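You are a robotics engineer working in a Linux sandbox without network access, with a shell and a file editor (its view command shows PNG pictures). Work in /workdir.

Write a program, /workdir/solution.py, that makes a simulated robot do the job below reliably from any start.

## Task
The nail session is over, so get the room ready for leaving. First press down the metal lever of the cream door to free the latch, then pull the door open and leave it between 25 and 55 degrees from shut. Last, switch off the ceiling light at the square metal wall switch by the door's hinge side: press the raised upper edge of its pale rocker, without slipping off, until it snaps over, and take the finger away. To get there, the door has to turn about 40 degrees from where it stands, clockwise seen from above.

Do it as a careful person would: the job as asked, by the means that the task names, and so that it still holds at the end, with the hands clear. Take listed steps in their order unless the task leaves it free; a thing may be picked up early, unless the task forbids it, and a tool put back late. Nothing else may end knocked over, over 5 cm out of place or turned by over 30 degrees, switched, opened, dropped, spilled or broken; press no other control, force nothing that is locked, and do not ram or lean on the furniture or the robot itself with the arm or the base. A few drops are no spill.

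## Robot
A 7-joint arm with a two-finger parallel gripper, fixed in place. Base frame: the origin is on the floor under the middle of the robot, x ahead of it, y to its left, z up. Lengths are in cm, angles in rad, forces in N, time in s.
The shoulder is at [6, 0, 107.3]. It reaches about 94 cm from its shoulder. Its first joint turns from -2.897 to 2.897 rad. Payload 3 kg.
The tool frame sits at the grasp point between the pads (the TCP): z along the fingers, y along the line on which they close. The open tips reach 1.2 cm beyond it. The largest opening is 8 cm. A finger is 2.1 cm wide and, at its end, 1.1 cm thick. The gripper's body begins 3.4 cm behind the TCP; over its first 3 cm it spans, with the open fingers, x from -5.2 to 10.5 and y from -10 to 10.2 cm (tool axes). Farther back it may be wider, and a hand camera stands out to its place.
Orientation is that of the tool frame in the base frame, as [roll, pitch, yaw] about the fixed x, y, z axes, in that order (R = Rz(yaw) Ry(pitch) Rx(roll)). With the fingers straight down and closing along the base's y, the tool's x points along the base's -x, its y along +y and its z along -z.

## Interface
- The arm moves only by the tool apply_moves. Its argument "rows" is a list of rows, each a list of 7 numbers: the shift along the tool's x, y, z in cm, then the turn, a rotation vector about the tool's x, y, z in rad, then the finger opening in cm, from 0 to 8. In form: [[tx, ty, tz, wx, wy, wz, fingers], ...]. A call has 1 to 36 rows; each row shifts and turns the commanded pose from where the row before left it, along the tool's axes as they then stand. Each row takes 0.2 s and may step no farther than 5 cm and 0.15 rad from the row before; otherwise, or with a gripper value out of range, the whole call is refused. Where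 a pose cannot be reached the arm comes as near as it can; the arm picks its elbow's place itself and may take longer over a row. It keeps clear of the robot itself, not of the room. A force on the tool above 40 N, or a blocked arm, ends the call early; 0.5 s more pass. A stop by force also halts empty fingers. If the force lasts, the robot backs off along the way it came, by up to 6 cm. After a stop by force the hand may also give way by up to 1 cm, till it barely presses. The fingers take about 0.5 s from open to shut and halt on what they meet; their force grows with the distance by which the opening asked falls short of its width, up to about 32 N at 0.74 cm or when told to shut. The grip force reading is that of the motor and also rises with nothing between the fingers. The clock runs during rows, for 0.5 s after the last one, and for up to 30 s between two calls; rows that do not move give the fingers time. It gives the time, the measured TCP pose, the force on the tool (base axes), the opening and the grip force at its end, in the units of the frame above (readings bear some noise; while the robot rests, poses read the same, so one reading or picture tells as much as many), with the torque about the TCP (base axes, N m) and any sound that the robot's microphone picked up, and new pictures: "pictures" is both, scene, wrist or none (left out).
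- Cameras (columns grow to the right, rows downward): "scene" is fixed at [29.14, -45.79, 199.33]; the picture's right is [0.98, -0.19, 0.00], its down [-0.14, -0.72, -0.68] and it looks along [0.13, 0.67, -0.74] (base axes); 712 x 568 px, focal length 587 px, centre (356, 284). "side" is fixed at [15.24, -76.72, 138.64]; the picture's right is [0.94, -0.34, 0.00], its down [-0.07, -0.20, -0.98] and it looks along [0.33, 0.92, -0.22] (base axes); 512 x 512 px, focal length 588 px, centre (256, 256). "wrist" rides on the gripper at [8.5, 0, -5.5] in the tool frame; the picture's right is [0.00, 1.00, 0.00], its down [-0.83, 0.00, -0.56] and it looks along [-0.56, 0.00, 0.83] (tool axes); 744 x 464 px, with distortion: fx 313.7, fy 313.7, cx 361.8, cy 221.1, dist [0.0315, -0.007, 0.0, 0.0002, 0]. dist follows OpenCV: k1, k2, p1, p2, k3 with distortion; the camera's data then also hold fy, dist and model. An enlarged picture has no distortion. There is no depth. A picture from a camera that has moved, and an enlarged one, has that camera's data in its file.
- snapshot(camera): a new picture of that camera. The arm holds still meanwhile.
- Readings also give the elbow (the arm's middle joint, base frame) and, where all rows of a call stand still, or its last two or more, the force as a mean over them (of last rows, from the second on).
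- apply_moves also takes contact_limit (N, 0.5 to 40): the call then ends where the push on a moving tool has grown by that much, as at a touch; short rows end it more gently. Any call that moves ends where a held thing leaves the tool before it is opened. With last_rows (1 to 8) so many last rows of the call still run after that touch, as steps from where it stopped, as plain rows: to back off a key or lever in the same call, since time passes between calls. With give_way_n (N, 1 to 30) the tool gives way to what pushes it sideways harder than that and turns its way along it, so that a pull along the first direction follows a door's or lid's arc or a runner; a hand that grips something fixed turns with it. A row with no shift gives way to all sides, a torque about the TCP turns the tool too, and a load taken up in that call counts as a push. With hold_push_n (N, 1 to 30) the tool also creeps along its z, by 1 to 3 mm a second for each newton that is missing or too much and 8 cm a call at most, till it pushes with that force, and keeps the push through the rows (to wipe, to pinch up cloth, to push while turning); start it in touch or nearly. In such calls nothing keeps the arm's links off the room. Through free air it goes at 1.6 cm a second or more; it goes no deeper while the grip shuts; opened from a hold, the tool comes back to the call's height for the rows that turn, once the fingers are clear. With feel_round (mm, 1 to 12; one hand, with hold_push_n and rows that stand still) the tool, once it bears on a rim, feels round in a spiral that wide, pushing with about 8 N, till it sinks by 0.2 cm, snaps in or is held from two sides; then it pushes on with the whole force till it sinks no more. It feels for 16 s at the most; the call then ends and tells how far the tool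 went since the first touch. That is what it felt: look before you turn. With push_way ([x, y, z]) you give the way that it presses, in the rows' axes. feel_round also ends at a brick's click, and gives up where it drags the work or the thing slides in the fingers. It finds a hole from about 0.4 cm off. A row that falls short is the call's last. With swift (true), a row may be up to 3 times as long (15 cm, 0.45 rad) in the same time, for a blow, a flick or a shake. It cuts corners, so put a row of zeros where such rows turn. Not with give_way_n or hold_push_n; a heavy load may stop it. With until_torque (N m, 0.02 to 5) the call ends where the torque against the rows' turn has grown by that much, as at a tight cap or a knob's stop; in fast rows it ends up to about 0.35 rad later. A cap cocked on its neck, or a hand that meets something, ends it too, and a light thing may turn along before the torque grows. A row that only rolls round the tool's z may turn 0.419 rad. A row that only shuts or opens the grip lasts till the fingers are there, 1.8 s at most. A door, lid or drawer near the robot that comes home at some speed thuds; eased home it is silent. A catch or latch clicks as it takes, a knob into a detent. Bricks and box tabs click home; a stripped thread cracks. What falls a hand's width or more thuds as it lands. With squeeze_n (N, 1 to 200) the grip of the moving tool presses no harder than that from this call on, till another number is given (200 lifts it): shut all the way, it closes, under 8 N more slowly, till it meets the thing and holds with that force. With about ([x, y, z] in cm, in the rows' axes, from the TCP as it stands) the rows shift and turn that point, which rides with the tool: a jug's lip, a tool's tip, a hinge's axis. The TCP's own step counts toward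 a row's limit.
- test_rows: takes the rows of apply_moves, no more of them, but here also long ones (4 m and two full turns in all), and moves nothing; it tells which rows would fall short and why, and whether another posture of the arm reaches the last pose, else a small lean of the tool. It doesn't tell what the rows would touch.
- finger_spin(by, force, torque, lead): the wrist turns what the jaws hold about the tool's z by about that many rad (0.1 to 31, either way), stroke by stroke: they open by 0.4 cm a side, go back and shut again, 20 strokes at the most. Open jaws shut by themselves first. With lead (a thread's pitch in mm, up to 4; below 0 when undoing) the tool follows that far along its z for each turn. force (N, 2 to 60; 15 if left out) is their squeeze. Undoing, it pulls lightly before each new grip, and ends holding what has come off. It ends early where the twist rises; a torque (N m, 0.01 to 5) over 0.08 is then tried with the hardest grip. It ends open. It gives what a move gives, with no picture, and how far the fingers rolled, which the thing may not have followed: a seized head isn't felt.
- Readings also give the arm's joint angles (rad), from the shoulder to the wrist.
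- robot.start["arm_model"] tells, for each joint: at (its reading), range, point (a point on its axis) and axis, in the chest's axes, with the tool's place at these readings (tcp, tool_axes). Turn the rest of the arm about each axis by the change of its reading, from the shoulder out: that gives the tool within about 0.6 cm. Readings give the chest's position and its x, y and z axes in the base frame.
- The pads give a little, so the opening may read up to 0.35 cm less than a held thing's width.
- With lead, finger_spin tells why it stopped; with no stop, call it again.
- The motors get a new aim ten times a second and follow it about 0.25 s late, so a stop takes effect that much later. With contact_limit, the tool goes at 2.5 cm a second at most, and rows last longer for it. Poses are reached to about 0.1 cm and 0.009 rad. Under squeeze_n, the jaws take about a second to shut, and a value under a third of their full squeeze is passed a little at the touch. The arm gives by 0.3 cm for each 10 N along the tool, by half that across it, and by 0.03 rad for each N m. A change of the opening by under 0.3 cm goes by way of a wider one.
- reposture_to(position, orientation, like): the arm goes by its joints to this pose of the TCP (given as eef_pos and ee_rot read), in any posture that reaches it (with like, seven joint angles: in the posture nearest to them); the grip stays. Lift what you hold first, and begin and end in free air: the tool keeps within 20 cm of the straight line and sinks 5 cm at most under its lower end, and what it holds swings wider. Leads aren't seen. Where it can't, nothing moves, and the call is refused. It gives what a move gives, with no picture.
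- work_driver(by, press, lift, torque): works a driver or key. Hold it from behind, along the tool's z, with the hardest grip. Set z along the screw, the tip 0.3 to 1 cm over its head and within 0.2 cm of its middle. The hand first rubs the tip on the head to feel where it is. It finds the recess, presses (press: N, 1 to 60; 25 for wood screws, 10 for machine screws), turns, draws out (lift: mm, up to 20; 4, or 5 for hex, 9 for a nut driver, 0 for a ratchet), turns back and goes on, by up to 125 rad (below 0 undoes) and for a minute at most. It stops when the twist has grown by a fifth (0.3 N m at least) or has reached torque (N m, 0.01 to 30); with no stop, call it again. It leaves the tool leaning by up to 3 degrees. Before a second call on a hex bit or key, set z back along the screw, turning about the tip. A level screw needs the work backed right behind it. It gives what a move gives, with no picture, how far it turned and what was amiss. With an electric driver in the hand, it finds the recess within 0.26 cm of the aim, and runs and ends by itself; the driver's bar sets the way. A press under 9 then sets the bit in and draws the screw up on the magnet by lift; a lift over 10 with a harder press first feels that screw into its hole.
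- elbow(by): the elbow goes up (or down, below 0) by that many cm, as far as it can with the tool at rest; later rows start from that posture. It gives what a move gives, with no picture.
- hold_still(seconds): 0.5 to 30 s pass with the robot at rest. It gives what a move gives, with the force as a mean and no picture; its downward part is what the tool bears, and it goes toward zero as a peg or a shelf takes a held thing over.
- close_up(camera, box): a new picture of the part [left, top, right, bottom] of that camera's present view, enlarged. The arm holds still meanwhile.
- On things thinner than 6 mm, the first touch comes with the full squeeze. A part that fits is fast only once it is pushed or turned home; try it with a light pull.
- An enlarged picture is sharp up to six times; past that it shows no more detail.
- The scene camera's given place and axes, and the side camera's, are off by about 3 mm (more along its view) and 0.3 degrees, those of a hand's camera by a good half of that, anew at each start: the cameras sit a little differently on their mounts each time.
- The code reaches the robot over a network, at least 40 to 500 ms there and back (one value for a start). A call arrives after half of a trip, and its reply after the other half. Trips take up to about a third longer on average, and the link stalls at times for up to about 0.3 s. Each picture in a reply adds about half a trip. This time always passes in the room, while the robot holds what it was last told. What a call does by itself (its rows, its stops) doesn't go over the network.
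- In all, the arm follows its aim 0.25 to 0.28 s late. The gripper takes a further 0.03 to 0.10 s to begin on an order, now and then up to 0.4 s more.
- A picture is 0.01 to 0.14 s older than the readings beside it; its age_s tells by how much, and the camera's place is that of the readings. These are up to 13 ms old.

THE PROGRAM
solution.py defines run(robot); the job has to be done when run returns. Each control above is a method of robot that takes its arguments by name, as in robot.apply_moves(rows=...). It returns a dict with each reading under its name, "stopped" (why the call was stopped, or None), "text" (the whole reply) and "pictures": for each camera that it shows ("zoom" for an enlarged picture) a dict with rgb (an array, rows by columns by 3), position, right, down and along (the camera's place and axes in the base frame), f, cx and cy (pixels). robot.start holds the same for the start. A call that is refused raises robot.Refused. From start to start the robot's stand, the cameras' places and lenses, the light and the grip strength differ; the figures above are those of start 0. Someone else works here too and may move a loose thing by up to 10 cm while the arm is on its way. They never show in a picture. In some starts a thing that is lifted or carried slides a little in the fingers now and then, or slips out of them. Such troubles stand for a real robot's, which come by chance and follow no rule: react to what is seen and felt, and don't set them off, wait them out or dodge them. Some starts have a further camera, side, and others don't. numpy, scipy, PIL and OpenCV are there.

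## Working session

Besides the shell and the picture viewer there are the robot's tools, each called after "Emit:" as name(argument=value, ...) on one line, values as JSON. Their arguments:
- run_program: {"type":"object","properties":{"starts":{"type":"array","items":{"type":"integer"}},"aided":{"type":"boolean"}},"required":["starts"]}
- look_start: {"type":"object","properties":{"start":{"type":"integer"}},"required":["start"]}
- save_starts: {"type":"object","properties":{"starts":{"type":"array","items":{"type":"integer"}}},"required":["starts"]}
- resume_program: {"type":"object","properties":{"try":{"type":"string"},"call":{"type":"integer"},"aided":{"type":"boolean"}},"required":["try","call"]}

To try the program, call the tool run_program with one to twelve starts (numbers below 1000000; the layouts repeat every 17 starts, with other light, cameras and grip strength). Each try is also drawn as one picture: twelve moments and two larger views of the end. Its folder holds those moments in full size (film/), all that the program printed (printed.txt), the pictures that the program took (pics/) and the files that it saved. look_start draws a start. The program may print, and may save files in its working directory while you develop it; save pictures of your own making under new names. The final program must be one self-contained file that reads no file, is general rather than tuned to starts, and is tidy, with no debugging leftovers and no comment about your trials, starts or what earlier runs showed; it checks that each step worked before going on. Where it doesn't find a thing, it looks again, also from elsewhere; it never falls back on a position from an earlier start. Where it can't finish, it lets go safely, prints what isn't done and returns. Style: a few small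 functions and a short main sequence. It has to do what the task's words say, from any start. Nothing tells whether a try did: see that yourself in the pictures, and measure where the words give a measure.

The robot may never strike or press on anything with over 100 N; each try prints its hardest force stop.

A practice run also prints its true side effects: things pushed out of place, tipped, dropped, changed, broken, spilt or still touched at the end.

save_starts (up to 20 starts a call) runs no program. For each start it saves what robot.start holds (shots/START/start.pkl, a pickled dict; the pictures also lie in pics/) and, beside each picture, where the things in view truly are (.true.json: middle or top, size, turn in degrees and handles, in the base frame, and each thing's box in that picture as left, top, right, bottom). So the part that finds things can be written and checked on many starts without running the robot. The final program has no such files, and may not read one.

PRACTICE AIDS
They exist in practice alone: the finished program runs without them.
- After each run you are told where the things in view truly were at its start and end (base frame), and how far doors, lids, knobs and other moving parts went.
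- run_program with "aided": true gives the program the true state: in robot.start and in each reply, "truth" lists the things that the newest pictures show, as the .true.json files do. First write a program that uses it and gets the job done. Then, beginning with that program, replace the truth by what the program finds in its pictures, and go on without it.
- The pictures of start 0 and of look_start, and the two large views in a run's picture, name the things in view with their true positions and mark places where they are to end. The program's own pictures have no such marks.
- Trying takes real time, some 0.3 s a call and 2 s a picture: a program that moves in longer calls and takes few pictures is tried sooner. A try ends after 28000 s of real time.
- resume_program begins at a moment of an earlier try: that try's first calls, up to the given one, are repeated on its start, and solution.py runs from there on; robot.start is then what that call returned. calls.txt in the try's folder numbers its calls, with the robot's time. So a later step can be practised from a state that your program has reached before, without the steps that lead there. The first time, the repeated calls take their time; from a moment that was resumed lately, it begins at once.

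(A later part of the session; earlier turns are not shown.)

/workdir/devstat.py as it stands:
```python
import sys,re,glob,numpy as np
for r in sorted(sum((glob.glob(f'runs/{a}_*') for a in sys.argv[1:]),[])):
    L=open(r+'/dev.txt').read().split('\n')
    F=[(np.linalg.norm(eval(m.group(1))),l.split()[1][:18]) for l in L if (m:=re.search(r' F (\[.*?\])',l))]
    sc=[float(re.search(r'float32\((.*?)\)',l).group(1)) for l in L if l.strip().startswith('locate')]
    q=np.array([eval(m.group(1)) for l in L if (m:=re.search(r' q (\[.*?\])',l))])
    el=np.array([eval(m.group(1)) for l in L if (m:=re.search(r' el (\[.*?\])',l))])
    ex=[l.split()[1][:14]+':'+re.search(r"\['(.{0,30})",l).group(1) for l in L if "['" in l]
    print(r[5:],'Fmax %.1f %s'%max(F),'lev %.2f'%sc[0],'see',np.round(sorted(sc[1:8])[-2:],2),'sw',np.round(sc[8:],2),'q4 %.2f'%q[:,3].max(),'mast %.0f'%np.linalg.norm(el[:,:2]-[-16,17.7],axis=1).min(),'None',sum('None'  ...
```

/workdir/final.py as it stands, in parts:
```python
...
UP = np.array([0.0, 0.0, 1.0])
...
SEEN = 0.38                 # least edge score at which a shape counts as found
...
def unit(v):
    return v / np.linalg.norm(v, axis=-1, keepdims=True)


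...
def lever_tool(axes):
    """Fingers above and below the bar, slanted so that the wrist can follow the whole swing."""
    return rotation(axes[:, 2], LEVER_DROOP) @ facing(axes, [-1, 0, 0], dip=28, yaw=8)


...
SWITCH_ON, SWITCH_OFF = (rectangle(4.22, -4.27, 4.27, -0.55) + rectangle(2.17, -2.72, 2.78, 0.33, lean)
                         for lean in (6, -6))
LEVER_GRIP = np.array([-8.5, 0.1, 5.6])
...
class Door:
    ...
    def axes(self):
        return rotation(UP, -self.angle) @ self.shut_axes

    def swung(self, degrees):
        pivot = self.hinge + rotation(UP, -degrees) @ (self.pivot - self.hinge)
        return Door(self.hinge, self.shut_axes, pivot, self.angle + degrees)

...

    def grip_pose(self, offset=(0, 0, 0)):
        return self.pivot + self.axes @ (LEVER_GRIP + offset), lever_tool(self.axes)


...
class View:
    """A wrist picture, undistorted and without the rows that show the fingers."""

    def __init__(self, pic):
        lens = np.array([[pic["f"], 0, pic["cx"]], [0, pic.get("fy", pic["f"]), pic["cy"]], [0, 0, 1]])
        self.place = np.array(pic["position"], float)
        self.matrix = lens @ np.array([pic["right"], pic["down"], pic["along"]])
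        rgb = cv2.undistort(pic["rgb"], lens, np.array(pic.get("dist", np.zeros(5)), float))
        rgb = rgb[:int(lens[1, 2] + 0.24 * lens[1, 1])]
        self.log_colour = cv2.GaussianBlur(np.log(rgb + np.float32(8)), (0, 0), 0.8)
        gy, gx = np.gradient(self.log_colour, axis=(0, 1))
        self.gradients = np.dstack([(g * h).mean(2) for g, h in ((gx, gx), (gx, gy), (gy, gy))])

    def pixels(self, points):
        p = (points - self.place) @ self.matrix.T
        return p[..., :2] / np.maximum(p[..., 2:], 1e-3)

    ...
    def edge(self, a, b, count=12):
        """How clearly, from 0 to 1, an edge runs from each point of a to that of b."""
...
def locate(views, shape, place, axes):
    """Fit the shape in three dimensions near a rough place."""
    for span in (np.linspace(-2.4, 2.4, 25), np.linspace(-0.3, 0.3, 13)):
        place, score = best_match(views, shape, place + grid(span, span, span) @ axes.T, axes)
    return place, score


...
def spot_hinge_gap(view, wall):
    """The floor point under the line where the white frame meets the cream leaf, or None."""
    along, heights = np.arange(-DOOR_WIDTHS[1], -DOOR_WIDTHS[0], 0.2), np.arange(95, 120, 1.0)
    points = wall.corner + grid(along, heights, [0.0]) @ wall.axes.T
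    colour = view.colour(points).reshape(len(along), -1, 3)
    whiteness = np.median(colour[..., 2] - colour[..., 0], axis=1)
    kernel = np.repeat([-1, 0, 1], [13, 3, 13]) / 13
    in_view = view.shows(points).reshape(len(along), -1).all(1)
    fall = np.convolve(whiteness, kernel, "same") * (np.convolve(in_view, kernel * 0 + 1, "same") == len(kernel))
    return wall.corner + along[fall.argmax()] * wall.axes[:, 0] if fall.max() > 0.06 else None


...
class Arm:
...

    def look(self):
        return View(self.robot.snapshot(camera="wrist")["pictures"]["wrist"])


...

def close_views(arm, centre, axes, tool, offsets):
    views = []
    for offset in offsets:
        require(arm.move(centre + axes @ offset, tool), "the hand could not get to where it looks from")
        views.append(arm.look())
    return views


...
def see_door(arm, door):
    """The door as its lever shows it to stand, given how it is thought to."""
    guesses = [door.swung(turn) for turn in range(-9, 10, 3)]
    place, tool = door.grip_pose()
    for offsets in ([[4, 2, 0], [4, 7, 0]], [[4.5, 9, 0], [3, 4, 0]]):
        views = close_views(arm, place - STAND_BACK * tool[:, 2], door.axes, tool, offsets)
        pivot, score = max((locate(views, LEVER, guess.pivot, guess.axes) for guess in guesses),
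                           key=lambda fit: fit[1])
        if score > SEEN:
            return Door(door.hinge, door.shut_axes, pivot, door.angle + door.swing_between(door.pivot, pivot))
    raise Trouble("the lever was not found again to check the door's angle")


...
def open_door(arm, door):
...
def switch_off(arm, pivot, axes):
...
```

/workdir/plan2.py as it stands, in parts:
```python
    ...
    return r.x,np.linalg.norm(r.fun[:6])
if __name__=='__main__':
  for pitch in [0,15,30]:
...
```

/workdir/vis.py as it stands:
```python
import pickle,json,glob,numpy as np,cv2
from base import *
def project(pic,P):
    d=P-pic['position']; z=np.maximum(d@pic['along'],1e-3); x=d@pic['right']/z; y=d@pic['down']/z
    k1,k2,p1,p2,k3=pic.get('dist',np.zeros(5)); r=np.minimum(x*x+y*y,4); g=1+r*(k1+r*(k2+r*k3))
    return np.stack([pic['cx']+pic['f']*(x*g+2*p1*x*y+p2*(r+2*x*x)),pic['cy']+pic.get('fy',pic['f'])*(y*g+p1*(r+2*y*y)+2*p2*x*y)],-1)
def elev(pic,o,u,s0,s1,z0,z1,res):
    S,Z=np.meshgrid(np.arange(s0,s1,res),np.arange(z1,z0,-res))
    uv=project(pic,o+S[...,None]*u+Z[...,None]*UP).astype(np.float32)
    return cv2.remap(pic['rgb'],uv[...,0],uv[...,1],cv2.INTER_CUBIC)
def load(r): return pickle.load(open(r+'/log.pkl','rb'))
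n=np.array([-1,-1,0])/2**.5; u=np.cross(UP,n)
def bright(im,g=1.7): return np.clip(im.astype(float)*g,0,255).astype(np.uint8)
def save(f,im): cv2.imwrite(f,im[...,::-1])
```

Emit:
run_program(starts=[102,103,104], aided=true)

```text
start 102: the program ran to its end; ended at 162 s after 94 calls; force stops 0; side effects: none; picture: runs/011_start102/film.png
truly, at the start (base frame, cm): door lever middle [96.2, 20.0, 102.1], turned to -0.0 degrees (shut 0.0, open 40.0); door middle [75.8, 40.4, 99.9], turned to 0.0 degrees (shut 0.0, open 100.0); light switch rocker middle [27.1, 83.7, 119.3], turned to 7.0 degrees (shut -7.0, open 7.0)
truly, at the end (base frame, cm): door lever middle [56.6, -0.9, 102.1], turned to -0.0 degrees (shut 0.0, open 40.0); door middle [53.3, 27.8, 99.9], turned to 38.4 degrees (shut 0.0, open 100.0); light switch rocker middle [27.1, 83.7, 119.3], turned to -7.0 degrees (shut -7.0, open 7.0)
truly, parts that move: door lever turns from 0 (shut) to 40 (open) degrees: -0 at the start, -0 to 40 on the way, -0 at the end; door turns from 0 (shut) to 100 (open) degrees: 0 at the start, 0 to 38.4 on the way, 38.4 at the end; light switch rocker turns from -7 (shut) to 7 (open) degrees: 7 at the start, -7 to 7 on the way, -7 at the end
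Done: the door stands at 38 degrees and the light is off.

start 103: the program ran to its end; ended at 169 s after 94 calls; force stops 0; side effects: none; picture: runs/011_start103/film.png
truly, at the start (base frame, cm): door lever middle [99.7, 16.5, 102.1], turned to -0.0 degrees (shut 0.0, open 40.0); door middle [79.3, 36.9, 99.9], turned to 0.0 degrees (shut 0.0, open 100.0); light switch rocker middle [30.7, 80.2, 119.3], turned to 7.0 degrees (shut -7.0, open 7.0)
truly, at the end (base frame, cm): door lever middle [59.8, -4.5, 102.1], turned to -0.0 degrees (shut 0.0, open 40.0); door middle [56.6, 24.2, 99.9], turned to 38.7 degrees (shut 0.0, open 100.0); light switch rocker middle [30.7, 80.2, 119.3], turned to -7.0 degrees (shut -7.0, open 7.0)
truly, parts that move: door lever turns from 0 (shut) to 40 (open) degrees: -0 at the start, -0 to 40 on the way, -0 at the end; door turns from 0 (shut) to 100 (open) degrees: 0 at the start, 0 to 38.7 on the way, 38.7 at the end; light switch rocker turns from -7 (shut) to 7 (open) degrees: 7 at the start, -7 to 7 on the way, -7 at the end
Done: the door stands at 39 degrees and the light is off.

start 104: the program ran to its end; ended at 183 s after 94 calls; force stops 0; side effects: none; picture: runs/011_start104/film.png
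truly, at the start (base frame, cm): door lever middle [92.7, 16.5, 102.1], turned to -0.0 degrees (shut 0.0, open 40.0); door middle [72.3, 36.9, 99.9], turned to 0.0 degrees (shut 0.0, open 100.0); light switch rocker middle [23.6, 80.2, 119.3], turned to 7.0 degrees (shut -7.0, open 7.0)
truly, at the end (base frame, cm): door lever middle [52.9, -4.4, 102.1], turned to -0.0 degrees (shut 0.0, open 40.0); door middle [49.6, 24.2, 99.9], turned to 38.6 degrees (shut 0.0, open 100.0); light switch rocker middle [23.6, 80.2, 119.3], turned to -7.0 degrees (shut -7.0, open 7.0)
truly, parts that move: door lever turns from 0 (shut) to 40 (open) degrees: -0 at the start, -0 to 40 on the way, -0 at the end; door turns from 0 (shut) to 100 (open) degrees: 0 at the start, 0 to 38.6 on the way, 38.6 at the end; light switch rocker turns from -7 (shut) to 7 (open) degrees: 7 at the start, -7 to 7 on the way, -7 at the end
Done: the door stands at 39 degrees and the light is off.
```

```bash
cd /workdir && for r in runs/011_*; do echo == $r; cut -c1-150 $r/faults.txt; grep "\['" $r/dev.txt | sed 's/ q \[.*el \[[^]]*\]//' | cut -c1-160 | head -6; grep -E "leave_door" $r/dev.txt | cut -c1-170; done;  python devstat.py 011 | grep Fmax | cut -c1-50
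```

```text
== runs/011_start102
take False 0.01
  see [ 98.01  15.89 101.85] 0.46187064
  see [ 98.12  16.   101.6 ] 0.521293
seen -0.07861424251717608
take True 1.58
slipped 3.06 None [-0.7, 2.3, 2.3]
swung -0.18207713048926166 [-0.7, 2.3, 2.3] None
  see [ 97.75  16.03 101.92] 0.45037833
  see [ 98.56  16.   101.42] 0.47765347
seen -0.3386704809323362
take True 1.59
swung 8.379868616646206 [0.0, -1.2, 0.1] None
swung 37.91984994864319 [1.0, -2.8, 0.4] None
  see [ 55.65  -5.35 101.68] 0.4346244
  see [ 55.58  -5.21 101.63] 0.42631707
seen 38.195608006018716
51 arc<turn_lever<unlatch<open_door 87.5 [80.72, 12.13, 101.71] F [-2.3, 3.3, -8.1] o 1.76 ['heard: thud']
52 arc<turn_lever<unlatch<open_door 92.6 [80.72, 12.09, 101.75] F [-0.5, 1.6, 0.1] o 1.57 ['stopped in row 22: the force on the tool changed by as much as was a
87 move<press_rocker<switch_off 154.3 [26.2, 82.73, 120.43] F [-1.1, -0.6, 1.5] o 0.0 ['heard: click', 'stopped in row 15: the force on the tool changed by as m
74 leave_door 131.9 [26.49, 33.64, 108.05] F [1.0, 1.2, -0.3] o 8.01 q [0.65, -0.81, 0.44, 2.94, 1.96, 0.5, -0.31] el [-10.0, -8.0, 134.0] 
== runs/011_start103
take False 0.0
  see [101.55  12.57 101.9 ] 0.46882248
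  see [101.98  12.5  101.65] 0.5085915
seen -0.07806917118205092
take True 1.56
slipped 3.01 None [-0.5, 2.2, 2.7]
swung -0.11125139266835049 [-0.5, 2.2, 2.7] None
  see [101.73  12.47 101.88] 0.47455668
  see [102.51  12.61 101.28] 0.4952915
seen -0.5040395230704178
take True 1.61
swung 8.464471076030208 [2.3, -2.8, 1.2] None
swung 37.851408474066545 [1.0, 0.1, 0.4] None
  see [ 58.86  -8.74 101.89] 0.41964144
  see [ 59.12  -8.86 101.64] 0.39584854
seen 38.83569859171095
34 move<close_views<see_door<sd2 57.2 [92.23, 8.58, 106.04] F [-0.3, -0.7, 0.6] o 7.97 ['heard: thud']
51 arc<turn_lever<unlatch<open_door 90.7 [84.43, 8.62, 101.46] F [-1.4, 4.5, -1.3] o 1.77 ['heard: thud']
52 arc<turn_lever<unlatch<open_door 94.9 [84.38, 8.58, 101.48] F [-0.5, 2.6, 0.1] o 1.61 ['stopped in row 17: the force on the tool changed by as much as was as
87 move<press_rocker<switch_off 161.2 [29.71, 79.18, 120.3] F [-2.0, -1.8, 0.0] o 0.02 ['heard: click', 'stopped in row 14: the force on the tool changed by as 
74 leave_door 139.7 [30.75, 35.55, 107.73] F [0.5, -1.1, 0.0] o 8.0 q [0.13, -0.84, 0.8, 2.85, 2.0, 0.83, -0.26] el [-15.0, 3.0, 133.0] 
== runs/011_start104
take False 0.01
  see [ 94.16  12.3  101.95] 0.46814343
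  see [ 94.62  12.41 101.55] 0.47626793
seen -0.2758072693115139
take True 1.58
slipped 3.1 None [-1.8, 1.1, 2.4]
swung -0.49965007108775694 [-1.8, 1.1, 2.4] None
  see [ 94.02  12.32 102.01] 0.41435567
  see [ 94.8   12.4  101.46] 0.48380893
seen -0.42007003140602706
take True 1.54
swung 8.640280261120353 [-1.9, 1.9, -6.3] None
swung 37.933715765866054 [0.1, -1.4, -0.5] None
  see [ 51.55  -8.52 101.86] 0.4230792
  see [ 51.61  -8.61 101.71] 0.40830183
seen 38.81463450717246
32 move<shift<back_off<open_door 57.6 [82.04, 10.88, 98.35] F [0.3, 0.0, 0.1] o 6.06 ['heard: thud']
51 arc<turn_lever<unlatch<open_door 98.7 [76.56, 8.31, 101.81] F [-0.7, 2.8, -10.4] o 1.7 ['heard: thud']
52 arc<turn_lever<unlatch<open_door 103.8 [76.57, 8.28, 101.85] F [-1.0, 1.4, -12.8] o 1.57 ['stopped in row 21: the force on the tool changed by as much as was
87 move<press_rocker<switch_off 174.2 [22.73, 79.14, 120.63] F [-0.4, -0.8, 0.5] o 0.0 ['heard: click', 'stopped in row 18: the force on the tool changed by as 
74 leave_door 149.7 [24.18, 31.22, 108.25] F [0.4, 0.4, 0.2] o 7.96 q [1.64, -0.96, -0.45, 2.92, 1.96, -0.12, -0.73] el [11.0, -21.0, 131.0] 
011_start102 Fmax 13.5 arc<turn_lever<unl lev 0.56
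011_start103 Fmax 12.6 arc<turn_lever<unl lev 0.58
011_start104 Fmax 14.7 arc<swing<sw2<open lev 0.56
```

```bash
cd /workdir && cat > ev5.py <<'EOF'
from vis import *
import final as F,re
ax=np.c_[u,UP,n]
def pic(f):
    j=json.load(open(f[:-4]+'.json')); j={k:(np.array(v) if isinstance(v,list) else v) for k,v in j.items()}; j['rgb']=cv2.imread(f)[...,::-1].copy(); return j
def wr(r): return [f for f in sorted(glob.glob(r+'/pics/*_wrist.png'))]
STAND={'A':((46.4,66.5,0),(97.6,15.8,102)),'B':((49.9,62.9,0),(101.1,12.3,102)),'C':((42.9,62.9,0),(94.0,12.3,102))}
def door(st,a): return F.Door(np.array(STAND[st][0],float),ax,np.array(STAND[st][1],float)).swung(a)
def draw(p,shape,place,axes):
    v=F.View(p); K=np.array([[p['f'],0,p['cx']],[0,p['fy'],p['cy']],[0,0,1]]); im=bright(cv2.undistort(p['rgb'],K,p['dist']),1.5)[:320,130:530]; im=cv2.resize(im,None,fx=2,fy=2,interpolation=cv2.INTER_CUBIC); sc=[]
    for a,b,r in shape:
        a,b=place+axes@a,place+axes@b; o=r*F.unit(np.cross(b-a,a-v.place)); sc.append(round(float(v.edge((a+o)[None],(b+o)[None])[0]),2))
        cv2.line(im,*[tuple(((v.pixels(x+o)-[130,0])*2+.5).round().astype(int).tolist()) for x in (a,b)],(0,255,0),1)
    print(sc); return im
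if __name__=='__main__':
    out=[]
    for r,st,a in (('runs/011_start103','B',38.7),('runs/011_start104','C',38.6)):
        fs=wr(r); print(len(fs)); P=[pic(f) for f in fs[13:15]]; d=door(st,a)
        p,s=F.locate([F.View(x) for x in P],F.LEVER,d.pivot,d.axes); print((p-d.pivot)@d.axes,s)
        out.append(np.hstack([draw(x,F.LEVER,p,d.axes) for x in P]))
    save('pics/ov.png',np.vstack(out))
EOF
python ev5.py
```

```text
24
[ 0.2  -0.15 -0.65] 0.44291198
[0.51, 0.74, 0.16, 0.27, 0.3, 0.62, 0.37, 0.62]
[0.4, 0.75, 0.34, 0.51, 0.23, 0.47, 0.32, 0.51]
24
[-0.1  -0.1  -0.15] 0.46413147
[0.53, 0.75, 0.19, 0.36, 0.37, 0.38, 0.52, 0.66]
[0.47, 0.77, 0.33, 0.49, 0.29, 0.44, 0.3, 0.49]
```

View /workdir/pics/ov.png

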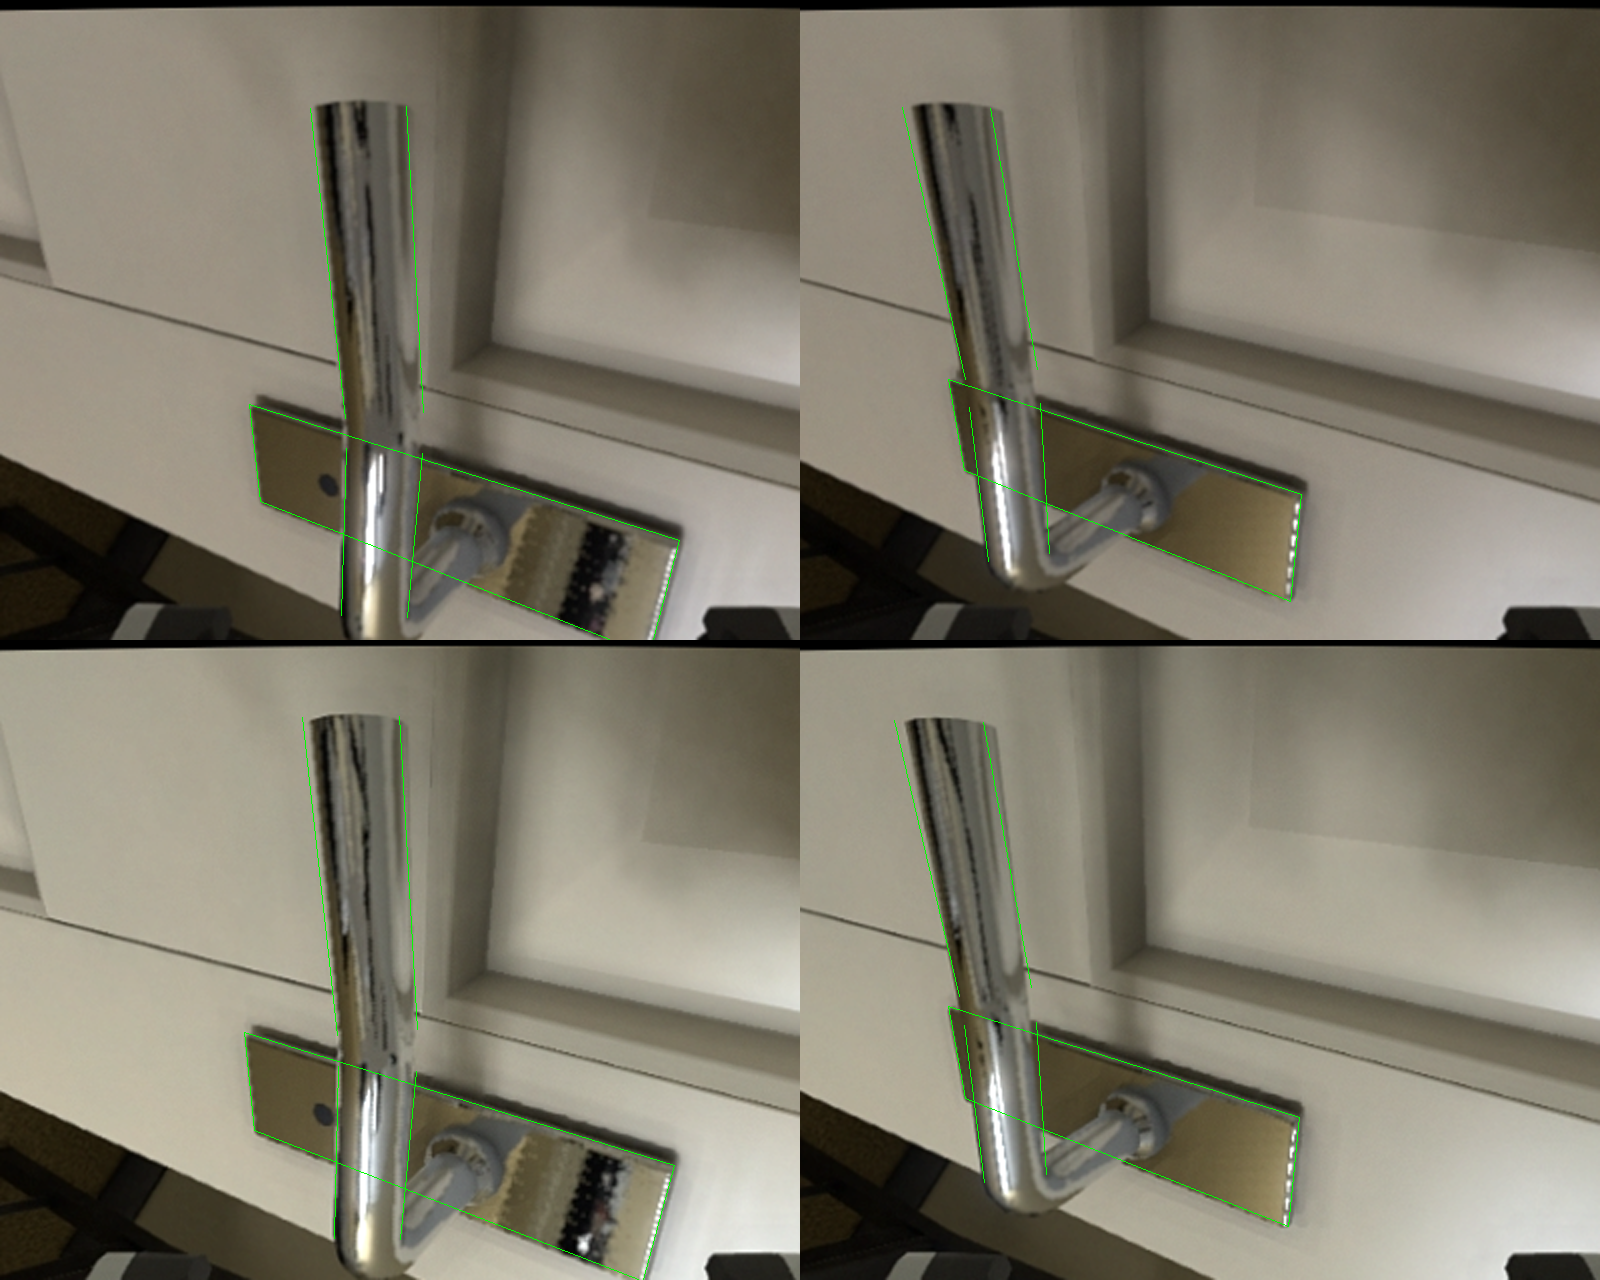

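```bash
cd /workdir && python - <<'EOF'
s=open('final.py').read()
def rep(a,b):
    global s
    assert s.count(a)==1,(a,s.count(a)); s=s.replace(a,b)
rep('''    """A wrist picture, undistorted and without the rows that show the fingers."""

    def __init__(self, pic):''','''    """A wrist picture, undistorted and without the rows that show the fingers.

    The larger the coarseness, the farther an edge may lie from where a shape expects it.
    """

    def __init__(self, pic, coarseness=1.0):''')
rep("(0, 0), 0.8)","(0, 0), 0.8 * coarseness)")
rep("np.gradient(self.log_colour, axis=(0, 1))","np.gradient(self.log_colour * coarseness, axis=(0, 1))")
open('final.py','w').write(s)
EOF
cat > ev6.py <<'EOF'
from ev5 import *
for r,st,a in (('runs/011_start102','A',38.4),('runs/011_start103','B',38.7),('runs/011_start104','C',38.6)):
    fs=wr(r)
    for idx,ang in (((13,14),a),((15,16),a),((14,15),a),((5,6),0),((10,11),0)):
        d=door(st,ang); print(r[-3:],idx,end=' ')
        for c in (1,1.6,2.2,3):
            V=[F.View(pic(fs[i]),c) for i in idx]
            p,s=F.locate(V,F.LEVER,d.pivot+.33,d.swung(1).axes)
            fl=[F.locate(V,F.LEVER,g.pivot,g.axes)[1] for g in (d.swung(t) for t in (-12,-6,-3.5,3.5))]
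            print('|',(p-d.pivot)@d.axes,'%.2f/%.2f'%(s,max(fl)),end=' ')
        print()
EOF
python ev6.py
```

```text
102 (13, 14) | [ 0.06 -0.17 -0.26] 0.48/0.27 | [ 0.26 -0.47 -0.51] 0.52/0.31 | [ 0.31 -0.52 -0.56] 0.55/0.36 | [ 0.31 -0.52 -0.56] 0.56/0.40 
102 (15, 16) | [ 0.11 -0.37 -0.31] 0.48/0.28 | [ 0.06 -0.42 -0.31] 0.52/0.33 | [ 0.01 -0.42 -0.31] 0.55/0.40 | [ 0.21 -0.52 -0.41] 0.57/0.44 
102 (14, 15) | [ 0.21 -0.52 -0.46] 0.49/0.30 | [ 0.16 -0.52 -0.41] 0.53/0.35 | [ 0.11 -0.52 -0.36] 0.56/0.41 | [ 0.36 -0.57 -0.5 ] 0.58/0.46 
102 (5, 6) | [ 0.05 -0.17 -0.27] 0.50/0.33 | [ 0.05 -0.17 -0.22] 0.56/0.35 | [-0.05 -0.17 -0.22] 0.59/0.38 | [ 0.05 -0.22 -0.27] 0.61/0.42 
102 (10, 11) | [ 0.2  -0.42 -0.41] 0.56/0.38 | [ 0.3  -0.52 -0.51] 0.61/0.42 | [ 0.3  -0.47 -0.46] 0.63/0.45 | [ 0.3  -0.47 -0.41] 0.65/0.47 
103 (13, 14) | [ 0.11 -0.17 -0.61] 0.45/0.26 | [ 0.11 -0.17 -0.61] 0.50/0.33 | [ 0.42 -0.47 -0.9 ] 0.52/0.38 | [ 0.47 -0.47 -0.95] 0.54/0.41 
103 (15, 16) | [ 0.16 -0.37 -0.66] 0.45/0.28 | [ 0.16 -0.37 -0.66] 0.49/0.36 | [ 0.26 -0.42 -0.7 ] 0.51/0.39 | [ 0.37 -0.47 -0.75] 0.51/0.41 
103 (14, 15) | [ 0.21 -0.47 -0.71] 0.49/0.33 | [ 0.21 -0.47 -0.71] 0.54/0.38 | [ 0.32 -0.57 -0.75] 0.56/0.43 | [ 0.42 -0.67 -0.85] 0.58/0.48 
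103 (5, 6) | [ 0.05 -0.07 -0.47] 0.51/0.31 | [ 0.15 -0.17 -0.51] 0.56/0.37 | [ 0.15 -0.17 -0.51] 0.60/0.40 | [ 0.15 -0.17 -0.51] 0.62/0.43 
103 (10, 11) | [ 0.3  -0.47 -0.71] 0.58/0.38 | [ 0.35 -0.42 -0.71] 0.62/0.42 | [ 0.31 -0.47 -0.76] 0.64/0.43 | [ 0.3  -0.42 -0.71] 0.66/0.49 
104 (13, 14) | [-0.05 -0.12 -0.11] 0.49/0.28 | [-0.1  -0.12 -0.11] 0.53/0.31 | [-0.15 -0.07 -0.06] 0.54/0.37 | [ 0.16 -0.47 -0.41] 0.55/0.43 
104 (15, 16) | [-0.04 -0.32 -0.16] 0.49/0.28 | [ 0.11 -0.37 -0.21] 0.52/0.33 | [ 0.11 -0.37 -0.21] 0.53/0.35 | [ 0.16 -0.42 -0.26] 0.55/0.38 
104 (14, 15) | [-0.04 -0.32 -0.16] 0.50/0.30 | [-0.04 -0.42 -0.21] 0.55/0.35 | [ 0.06 -0.57 -0.31] 0.57/0.39 | [ 0.11 -0.52 -0.31] 0.60/0.45 
104 (5, 6) | [-0.16 -0.07 -0.07] 0.51/0.33 | [-0.11 -0.12 -0.12] 0.56/0.35 | [-0.11 -0.12 -0.12] 0.59/0.38 | [-0.06 -0.17 -0.12] 0.61/0.42 
104 (10, 11) | [-0.   -0.32 -0.22] 0.57/0.38 | [ 0.1  -0.47 -0.31] 0.62/0.41 | [ 0.1  -0.52 -0.36] 0.63/0.42 | [ 0.05 -0.47 -0.32] 0.63/0.45 
```

```bash
cd /workdir && python - <<'EOF'
s=open('final.py').read()
def rep(a,b):
    global s
    assert s.count(a)==1,(a,s.count(a)); s=s.replace(a,b)
rep('''    def look(self):
        return View(self.robot.snapshot(camera="wrist")["pictures"]["wrist"])''','''    def look(self, coarseness=1.0):
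        return View(self.robot.snapshot(camera="wrist")["pictures"]["wrist"], coarseness)''')
rep("def close_views(arm, centre, axes, tool, offsets):","def close_views(arm, centre, axes, tool, offsets, coarseness=1.0):")
rep("views.append(arm.look())","views.append(arm.look(coarseness))")
rep("([[4, 2, 0], [4, 7, 0]], [[4.5, 9, 0], [3, 4, 0]])","([[4.5, 10, 0], [4.5, 6, 0]], [[4, 2, 0], [3.5, 7, 0]])")
rep("door.axes, tool, offsets)\n","door.axes, tool, offsets, coarseness=1.8)\n")
rep('''    def grip_pose(self, offset=(0, 0, 0)):
        return self.pivot + self.axes @ (LEVER_GRIP + offset), lever_tool(self.axes)''','''    def grip_pose(self):
        return self.pivot + self.axes @ LEVER_GRIP, lever_tool(self.axes)''')
open('final.py','w').write(s)
EOF
cat final.py dev_tail.py > solution.py; sed -n '1,30p;60,125p' final.py; sed -n '/^class Arm/,$p' final.py
```

```text
"""Open the door by its lever, then switch off the light beside its hinges.

Everything is found with the wrist camera. Lengths are in cm, angles in degrees, forces in N.
The axes of a wall or door are: to the right as seen from the room, up, and out into the room.
"""
from dataclasses import dataclass

import cv2
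import numpy as np
from scipy.spatial.transform import Rotation

UP = np.array([0.0, 0.0, 1.0])
DOOR_GOAL = 38.0            # a wider swing leaves the folded arm no room to back off
DOOR_GOOD = (30.0, 50.0)
DOOR_WIDTHS = (60.0, 110.0)
LATCH_CLEAR = 5.0           # door angle at which the latch has passed the frame
LEVER_PRESSES = (38.0, 40.0, 42.0)      # one for each attempt
ROCKER_FORCES = (5.0, 8.0, 12.0)
STRAIN_RELIEF = 0.03        # cm that the hand yields for each N
STAND_BACK = 5.0            # from the grip on the lever to where the fingers are clear of it
SEEN = 0.38                 # least edge score at which a shape counts as found


class Trouble(Exception):
    """A step could not be done."""


def require(done, complaint):
    if not done:
        raise Trouble(complaint)


def lever_tool(axes):
    """Fingers above and below the bar, slanted so that the wrist can follow the whole swing."""
    return rotation(axes[:, 2], LEVER_DROOP) @ facing(axes, [-1, 0, 0], dip=28, yaw=8)


def switch_tool(axes):
    """One finger above the other, dipped so that the upper tip touches first."""
    return facing(axes, [1, 0, 0], dip=12)


def rectangle(half_width, bottom, top, depth, lean=0.0):
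    corners = np.array([[-half_width, bottom], [half_width, bottom], [half_width, top], [-half_width, top]])
    corners = np.c_[corners, depth + corners[:, 1] * np.tan(np.radians(lean))]
    return [(corners[i - 1], corners[i], 0.0) for i in range(4)]


def rod(a, b, radius):
    return [(np.array(a), np.array(b), side * radius) for side in (1, -1)]


# Shapes are lists of edges (from, to, radius), in wall axes about the part's pivot.
LEVER = (rectangle(2.05, -9.25, 5.85, 0.4)
         + rod([-11.6, -0.25, 5.75], [-6.2, 0.25, 5.75], 0.78)
         + rod([-5.4, 0.25, 5.75], [-0.8, -0.05, 5.75], 0.78))
SWITCH_ON, SWITCH_OFF = (rectangle(4.22, -4.27, 4.27, -0.55) + rectangle(2.17, -2.72, 2.78, 0.33, lean)
                         for lean in (6, -6))
LEVER_GRIP = np.array([-8.5, 0.1, 5.6])
LEVER_DROOP = 3.5           # slope of the bar's outer half
HINGE_STANDOFF = 0.35       # from the door's face to the hinge pin
SWITCH_STANDOFF = 1.6       # from the door's face to the rocker's pivot
ROCKER_AIM = 1.25           # height of the TCP over the rocker's pivot
LEVER_LOOKS = [[-5.5, 16, 21.5], [-2.5, 0, 19.5]]       # places of the TCP for close views
SWITCH_LOOKS = [[2, 12, 20], [2, -5, 20], [-3, 4, 17]]


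@dataclass
class Wall:
    axes: np.ndarray
    corner: np.ndarray      # where the doorway ends on the lever's side, on the floor


@dataclass
class Door:
    hinge: np.ndarray
    shut_axes: np.ndarray
    pivot: np.ndarray       # of the lever, where it is now
    angle: float = 0.0

    @property
    def axes(self):
        return rotation(UP, -self.angle) @ self.shut_axes

    def swung(self, degrees):
        pivot = self.hinge + rotation(UP, -degrees) @ (self.pivot - self.hinge)
        return Door(self.hinge, self.shut_axes, pivot, self.angle + degrees)

    def swing_between(self, before, after):
        """How far the door has opened, given one of its points before and after."""
        return (bearing(before - self.hinge) - bearing(after - self.hinge) + 180) % 360 - 180

    def grip_pose(self):
        return self.pivot + self.axes @ LEVER_GRIP, lever_tool(self.axes)


class Arm:
    """The robot's controls in base-frame poses, with its latest readings."""

    def __init__(self, robot):
        self.robot, self.reply, self.fingers = robot, robot.start, 8.0
        self.shoulder = np.add(robot.start["chest position"], robot.start["arm_model"]["point"][0])

    @property
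    def pose(self):
        return np.array(self.reply["eef_pos"]), Rotation.from_euler("xyz", self.reply["ee_rot"]).as_matrix()

    @property
    def holds_bar(self):
        return 1.0 < self.reply["opening"] < 2.4

    def send(self, rows, **options):
        """Run the rows; False if they were stopped or fell short."""
        for first in range(0, len(rows), 36):
            self.reply = self.robot.apply_moves(rows=rows[first:first + 36], **options)
            if self.reply["stopped"] or "out of reach" in self.reply["text"]:
                return False
        return True

    def follow(self, poses, step=3.5, **options):
        (place, tool), rows = self.pose, []
        for next_place, next_tool in poses:
            shift, turn = next_place - place, Rotation.from_matrix(tool.T @ next_tool).as_rotvec()
            count = int(max(np.linalg.norm(shift) / step, np.linalg.norm(turn) / 0.12)) + 1
            for _ in range(count):
                rows.append((np.r_[tool.T @ shift, turn] / count).tolist() + [self.fingers])
                tool = tool @ Rotation.from_rotvec(turn / count).as_matrix()
            place = next_place
        return self.send(rows, **options)

    def move(self, place, tool, **options):
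        return self.follow([(place, tool)], **options)

    def shift(self, by, **options):
        place, tool = self.pose
        return self.move(place + by, tool, **options)

    def arc(self, centre, axis, angles, **options):
        place, tool = self.pose
        turns = [rotation(axis, angle) for angle in angles]
        return self.follow([(centre + turn @ (place - centre), turn @ tool) for turn in turns], **options)

    def reposture(self, place, tool, wrist):
        """Go by the joints, with the elbow up and so clear of the mast behind the shoulder."""
        like = [np.radians(bearing(place - self.shoulder)), 0.2, 0.0, 2.0, *wrist]
        try:
            self.reply = self.robot.reposture_to(
                position=place.tolist(), orientation=Rotation.from_matrix(tool).as_euler("xyz").tolist(),
                like=[float(angle) for angle in like])
        except self.robot.Refused:
            return False
        return not self.reply["stopped"]

    def grip(self, opening):
        self.fingers = opening
        self.send([[0, 0, 0, 0, 0, 0, opening]] * 3)

    def back_off(self):
        """Loosen the fingers, draw them straight back, then open them wide."""
        self.grip(min(self.reply["opening"] + 3.0, 8.0))
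        self.shift(-STAND_BACK * self.pose[1][:, 2], step=1.5)
        self.grip(8.0)

    def look(self, coarseness=1.0):
        return View(self.robot.snapshot(camera="wrist")["pictures"]["wrist"], coarseness)


# ---------------------------------------------------------------- finding

def first_found(results, what):
    for result in results:
        if result is not None:
            return result
    raise Trouble(f"{what} was not found")


def floor_views(arm):
    """The first picture, then more as they are needed, with the hand turned on the spot."""
    yield View(arm.robot.start["pictures"]["wrist"])
    for turn in (25, 25, -75, -25):
        arm.arc(arm.pose[0], UP, [turn])
        yield arm.look()


def wall_views(arm, axes, foot):
    """Views of the wall above foot from one place after another, taken as they are needed."""
    for offset in ([0, 132, 33], [-10, 126, 30], [-5, 142, 36], [8, 132, 36], [-16, 132, 28]):
        if arm.reposture(foot + axes @ offset, facing(axes, [0, -1, 0], dip=50), wrist=(0, 1, 0)):
            yield arm.look()


def close_views(arm, centre, axes, tool, offsets, coarseness=1.0):
    views = []
    for offset in offsets:
        require(arm.move(centre + axes @ offset, tool), "the hand could not get to where it looks from")
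        views.append(arm.look(coarseness))
    return views


def pinpoint(arm, shape, rough, axes, tool, wrist, offsets):
    """Fits of the shape from close by, each from somewhat other places; None for an unclear one."""
    require(any(arm.reposture(rough + axes @ offset, tool, wrist) for offset in offsets),
            "the arm could not take up its posture")
    for aside in ([0, 0, 0], [3, 3, 2], [-2, -2, -2]):
        place, score = locate(close_views(arm, rough + axes @ aside, axes, tool, offsets), shape, rough, axes)
        yield place if score > SEEN else None


def find_door(arm):
    wall = first_found(map(spot_doorway, floor_views(arm)), "the doorway")
    axes, (right, _, out) = wall.axes, wall.axes.T
    gap = first_found((spot_hinge_gap(view, wall)
                       for view in wall_views(arm, axes, wall.corner - np.mean(DOOR_WIDTHS) * right)),
                      "the door's hinge side")
    pivot = first_found((spot_on_wall(view, LEVER, wall.corner, axes, (-45, 5))
                         for view in wall_views(arm, axes, wall.corner - 24 * right)), "the lever")
    pivot = first_found(pinpoint(arm, LEVER, pivot, axes, lever_tool(axes), (1.6, 0.8, -0.3), LEVER_LOOKS),
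                        "the lever")
    return Door(gap + ((pivot - gap) @ out + HINGE_STANDOFF) * out, axes, pivot)


def see_door(arm, door):
    """The door as its lever shows it to stand, given how it is thought to."""
    guesses = [door.swung(turn) for turn in range(-9, 10, 3)]
    place, tool = door.grip_pose()
    for offsets in ([[4.5, 10, 0], [4.5, 6, 0]], [[4, 2, 0], [3.5, 7, 0]]):
        views = close_views(arm, place - STAND_BACK * tool[:, 2], door.axes, tool, offsets, coarseness=1.8)
        pivot, score = max((locate(views, LEVER, guess.pivot, guess.axes) for guess in guesses),
                           key=lambda fit: fit[1])
        if score > SEEN:
            return Door(door.hinge, door.shut_axes, pivot, door.angle + door.swing_between(door.pivot, pivot))
    raise Trouble("the lever was not found again to check the door's angle")


def find_rocker(arm, door):
    axes = door.shut_axes
    foot = door.hinge - HINGE_STANDOFF * axes[:, 2]
    pivot = first_found((spot_on_wall(view, SWITCH_ON, foot + SWITCH_STANDOFF * axes[:, 2], axes, (-70, -8))
                         for view in wall_views(arm, axes, foot - 3 * axes[:, 0])), "the light switch")
    return first_found(pinpoint(arm, SWITCH_ON, pivot, axes, switch_tool(axes), (-1.6, 0.7, 0.3), SWITCH_LOOKS),
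                       "the light switch")


# ---------------------------------------------------------------- the door

def take_lever(arm, door):
    """Close the fingers on the bar and let the hand settle where the bar draws it; False on a miss."""
    place, tool = door.grip_pose()
    arm.fingers = 5.0
    if not (arm.move(place - STAND_BACK * tool[:, 2], tool) and arm.move(place, tool, step=1, contact_limit=8)):
        return False
    before = arm.pose[0]
    arm.grip(0.0)
    drawn = arm.pose[0] - before
    door.pivot = door.pivot + drawn
    return arm.shift(drawn) and arm.holds_bar


def turn_lever(arm, door, goal, step, force):
    """Turn the held lever to an angle below its rest; False if it resists or has slipped out."""
    out = door.axes[:, 2]
    angle = np.degrees(Rotation.from_matrix(arm.pose[1] @ door.grip_pose()[1].T).as_rotvec() @ out)
    return arm.holds_bar and arm.arc(door.pivot, out, steps(goal - angle, step), contact_limit=force)


def swing(arm, door, goal):
    """Pull the door round by the held lever, stage by stage, yielding to any strain."""
    for angle in door.angle + steps(goal - door.angle, 7):
        free = arm.holds_bar and arm.arc(door.hinge, -UP, steps(angle - door.angle, 0.5), contact_limit=15)
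        door = door.swung(door.swing_between(door.grip_pose()[0], arm.pose[0]))
        if not free:
            break
        arm.shift(np.multiply(arm.reply["wrist_force"], STRAIN_RELIEF))
    return door


def unlatch(arm, door, press):
    """Press the lever, draw the door past its latch, and ease the lever back up."""
    turn_lever(arm, door, press, step=2, force=20)
    door = swing(arm, door, LATCH_CLEAR + 1)
    for goal, step in ((12, 2), (6, 0.5), (0, 0.25)):
        if not turn_lever(arm, door, goal, step, force=12):
            break
    return door


def open_door(arm, door):
    for press in LEVER_PRESSES:
        if take_lever(arm, door):
            if door.angle < LATCH_CLEAR:
                door = unlatch(arm, door, press)
            if door.angle >= LATCH_CLEAR:
                door = swing(arm, door, DOOR_GOAL)
        arm.back_off()
        door = see_door(arm, door)
        if DOOR_GOOD[0] < door.angle < DOOR_GOOD[1]:
            return door
    raise Trouble(f"the door stands at {door.angle:.0f} degrees")


def leave_door(arm, door):
    """Sweep the folded arm round to the hinge side, keeping its distance from the open leaf."""
    (place, tool), out, poses = arm.pose, door.axes[:, 2], []
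    for angle in steps(bearing(door.hinge - arm.shoulder) - bearing(place - arm.shoulder), 5):
        turn = rotation(UP, angle)
        swept = arm.shoulder + turn @ (place - arm.shoulder)
        poses.append((swept + max((place - swept) @ out - 1.5, 0) * out, turn @ tool))
    require(arm.follow(poses), "the hand could not get away from the door")


# ---------------------------------------------------------------- the light

def press_rocker(arm, pivot, axes, force):
    """Push on the rocker's upper edge with the shut fingertips, up to a force, and draw straight back."""
    tool = switch_tool(axes)
    clear, near, pressed = (pivot + axes @ [0, ROCKER_AIM, out] for out in (5.0, 3.0, 0.7))
    arm.grip(0.0)
    require(arm.move(clear, tool), "the hand could not get to the switch")
    if arm.move(near, tool, step=0.5, contact_limit=force):
        arm.move(pressed, tool, step=0.1, contact_limit=force)
    arm.move(clear, tool, step=1)
    arm.fingers = 8.0


def switch_off(arm, pivot, axes):
    for force in ROCKER_FORCES:
        press_rocker(arm, pivot, axes, force)
        views = close_views(arm, pivot, axes, switch_tool(axes), SWITCH_LOOKS[::-1])
        (pivot, on_score), (_, off_score) = (locate(views, shape, pivot, axes) for shape in (SWITCH_ON, SWITCH_OFF))
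        if off_score > max(on_score, SEEN):
            return
    raise Trouble("the rocker was not seen to have snapped over")


def run(robot):
    arm = Arm(robot)
    undone = "opening the door and switching off the light"
    try:
        door = open_door(arm, find_door(arm))
        undone = "switching off the light"
        leave_door(arm, door)
        switch_off(arm, find_rocker(arm, door), door.shut_axes)
        print(f"Done: the door stands at {door.angle:.0f} degrees and the light is off.")
    except (Trouble, robot.Refused) as trouble:
        print(f"Not done: {undone} ({trouble}).")
        if arm.fingers < 8.0:
            arm.back_off()
```

```bash
cd /workdir && python - <<'EOF'
s=open('final.py').read()
def rep(a,b):
    global s
    assert s.count(a)==1,(a,s.count(a)); s=s.replace(a,b)
rep('''        (pivot, on_score), (_, off_score) = (locate(views, shape, pivot, axes) for shape in (SWITCH_ON, SWITCH_OFF))
        if off_score > max(on_score, SEEN):
            return
''','''        place, on_score = locate(views, SWITCH_ON, pivot, axes)
        _, off_score = locate(views, SWITCH_OFF, pivot, axes)
        if off_score > max(on_score, SEEN):
            return
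        if on_score > SEEN:
            pivot = place
''')
rep('''def switch_off(arm, pivot, axes):
''','''def switch_off(arm, pivot, axes):
    """Press until the rocker is seen to lean the other way."""
''')
rep('''def open_door(arm, door):
''','''def open_door(arm, door):
    """Unlatch, swing, let go and look; take hold again while the door is not where it should be."""
''')
rep("wrist=(0, 1, 0))","SURVEY_WRIST)")
rep("(1.6, 0.8, -0.3), LEVER_LOOKS","LEVER_WRIST, LEVER_LOOKS")
rep("(-1.6, 0.7, 0.3), SWITCH_LOOKS","SWITCH_WRIST, SWITCH_LOOKS")
rep('''ROCKER_AIM = 1.25           # height of the TCP over the rocker's pivot
LEVER_LOOKS = [[-5.5, 16, 21.5], [-2.5, 0, 19.5]]       # places of the TCP for close views
SWITCH_LOOKS = [[2, 12, 20], [2, -5, 20], [-3, 4, 17]]
''','''ROCKER_AIM = 1.25           # height of the TCP over the rocker's pivot

# Places of the TCP for close views, about the part's pivot.
LEVER_LOOKS = [[-5.5, 16, 21.5], [-2.5, 0, 19.5]]
SWITCH_LOOKS = [[2, 12, 20], [2, -5, 20], [-3, 4, 17]]

# Angles of the three wrist joints, in rad, that choose the arm's posture.
SURVEY_WRIST, LEVER_WRIST, SWITCH_WRIST = (0.0, 1.0, 0.0), (1.6, 0.8, -0.3), (-1.6, 0.7, 0.3)
''')
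rep('''LEVER_PRESSES = (38.0, 40.0, 42.0)      # one for each attempt
ROCKER_FORCES = (5.0, 8.0, 12.0)
''','')
rep('''counts as found
''','''counts as found
LEVER_PRESSES = (38.0, 40.0, 42.0)      # angle for each attempt
ROCKER_FORCES = (5.0, 8.0, 12.0)        # force limit for each attempt
''')
rep("np.convolve(in_view, kernel * 0 + 1, \"same\")","np.convolve(in_view, np.ones_like(kernel), \"same\")")
rep('''    fall = np.convolve(whiteness, kernel, "same") * (np.convolve(in_view, np.ones_like(kernel), "same") == len(kernel))
''','''    fall = np.convolve(whiteness, kernel, "same")
    fall[np.convolve(in_view, np.ones_like(kernel), "same") < len(kernel)] = 0
''')
open('final.py','w').write(s)
EOF
awk 'length>118' final.py; python -m pyflakes final.py 2>&1 | head; cat final.py dev_tail.py > solution.py; python -c "import solution"
sed -i "s/np.round(sorted(sc\[1:8\])\[-2:\],2)/np.round(sorted(sc[1:8])[-2:],2),'ang',[round(float(x),1) for x in re.findall(r'angle=np.float64\\\\((.*?)\\\\)',' '.join(L))]/" devstat.py
```

```text
python3.13: No module named pyflakes
```

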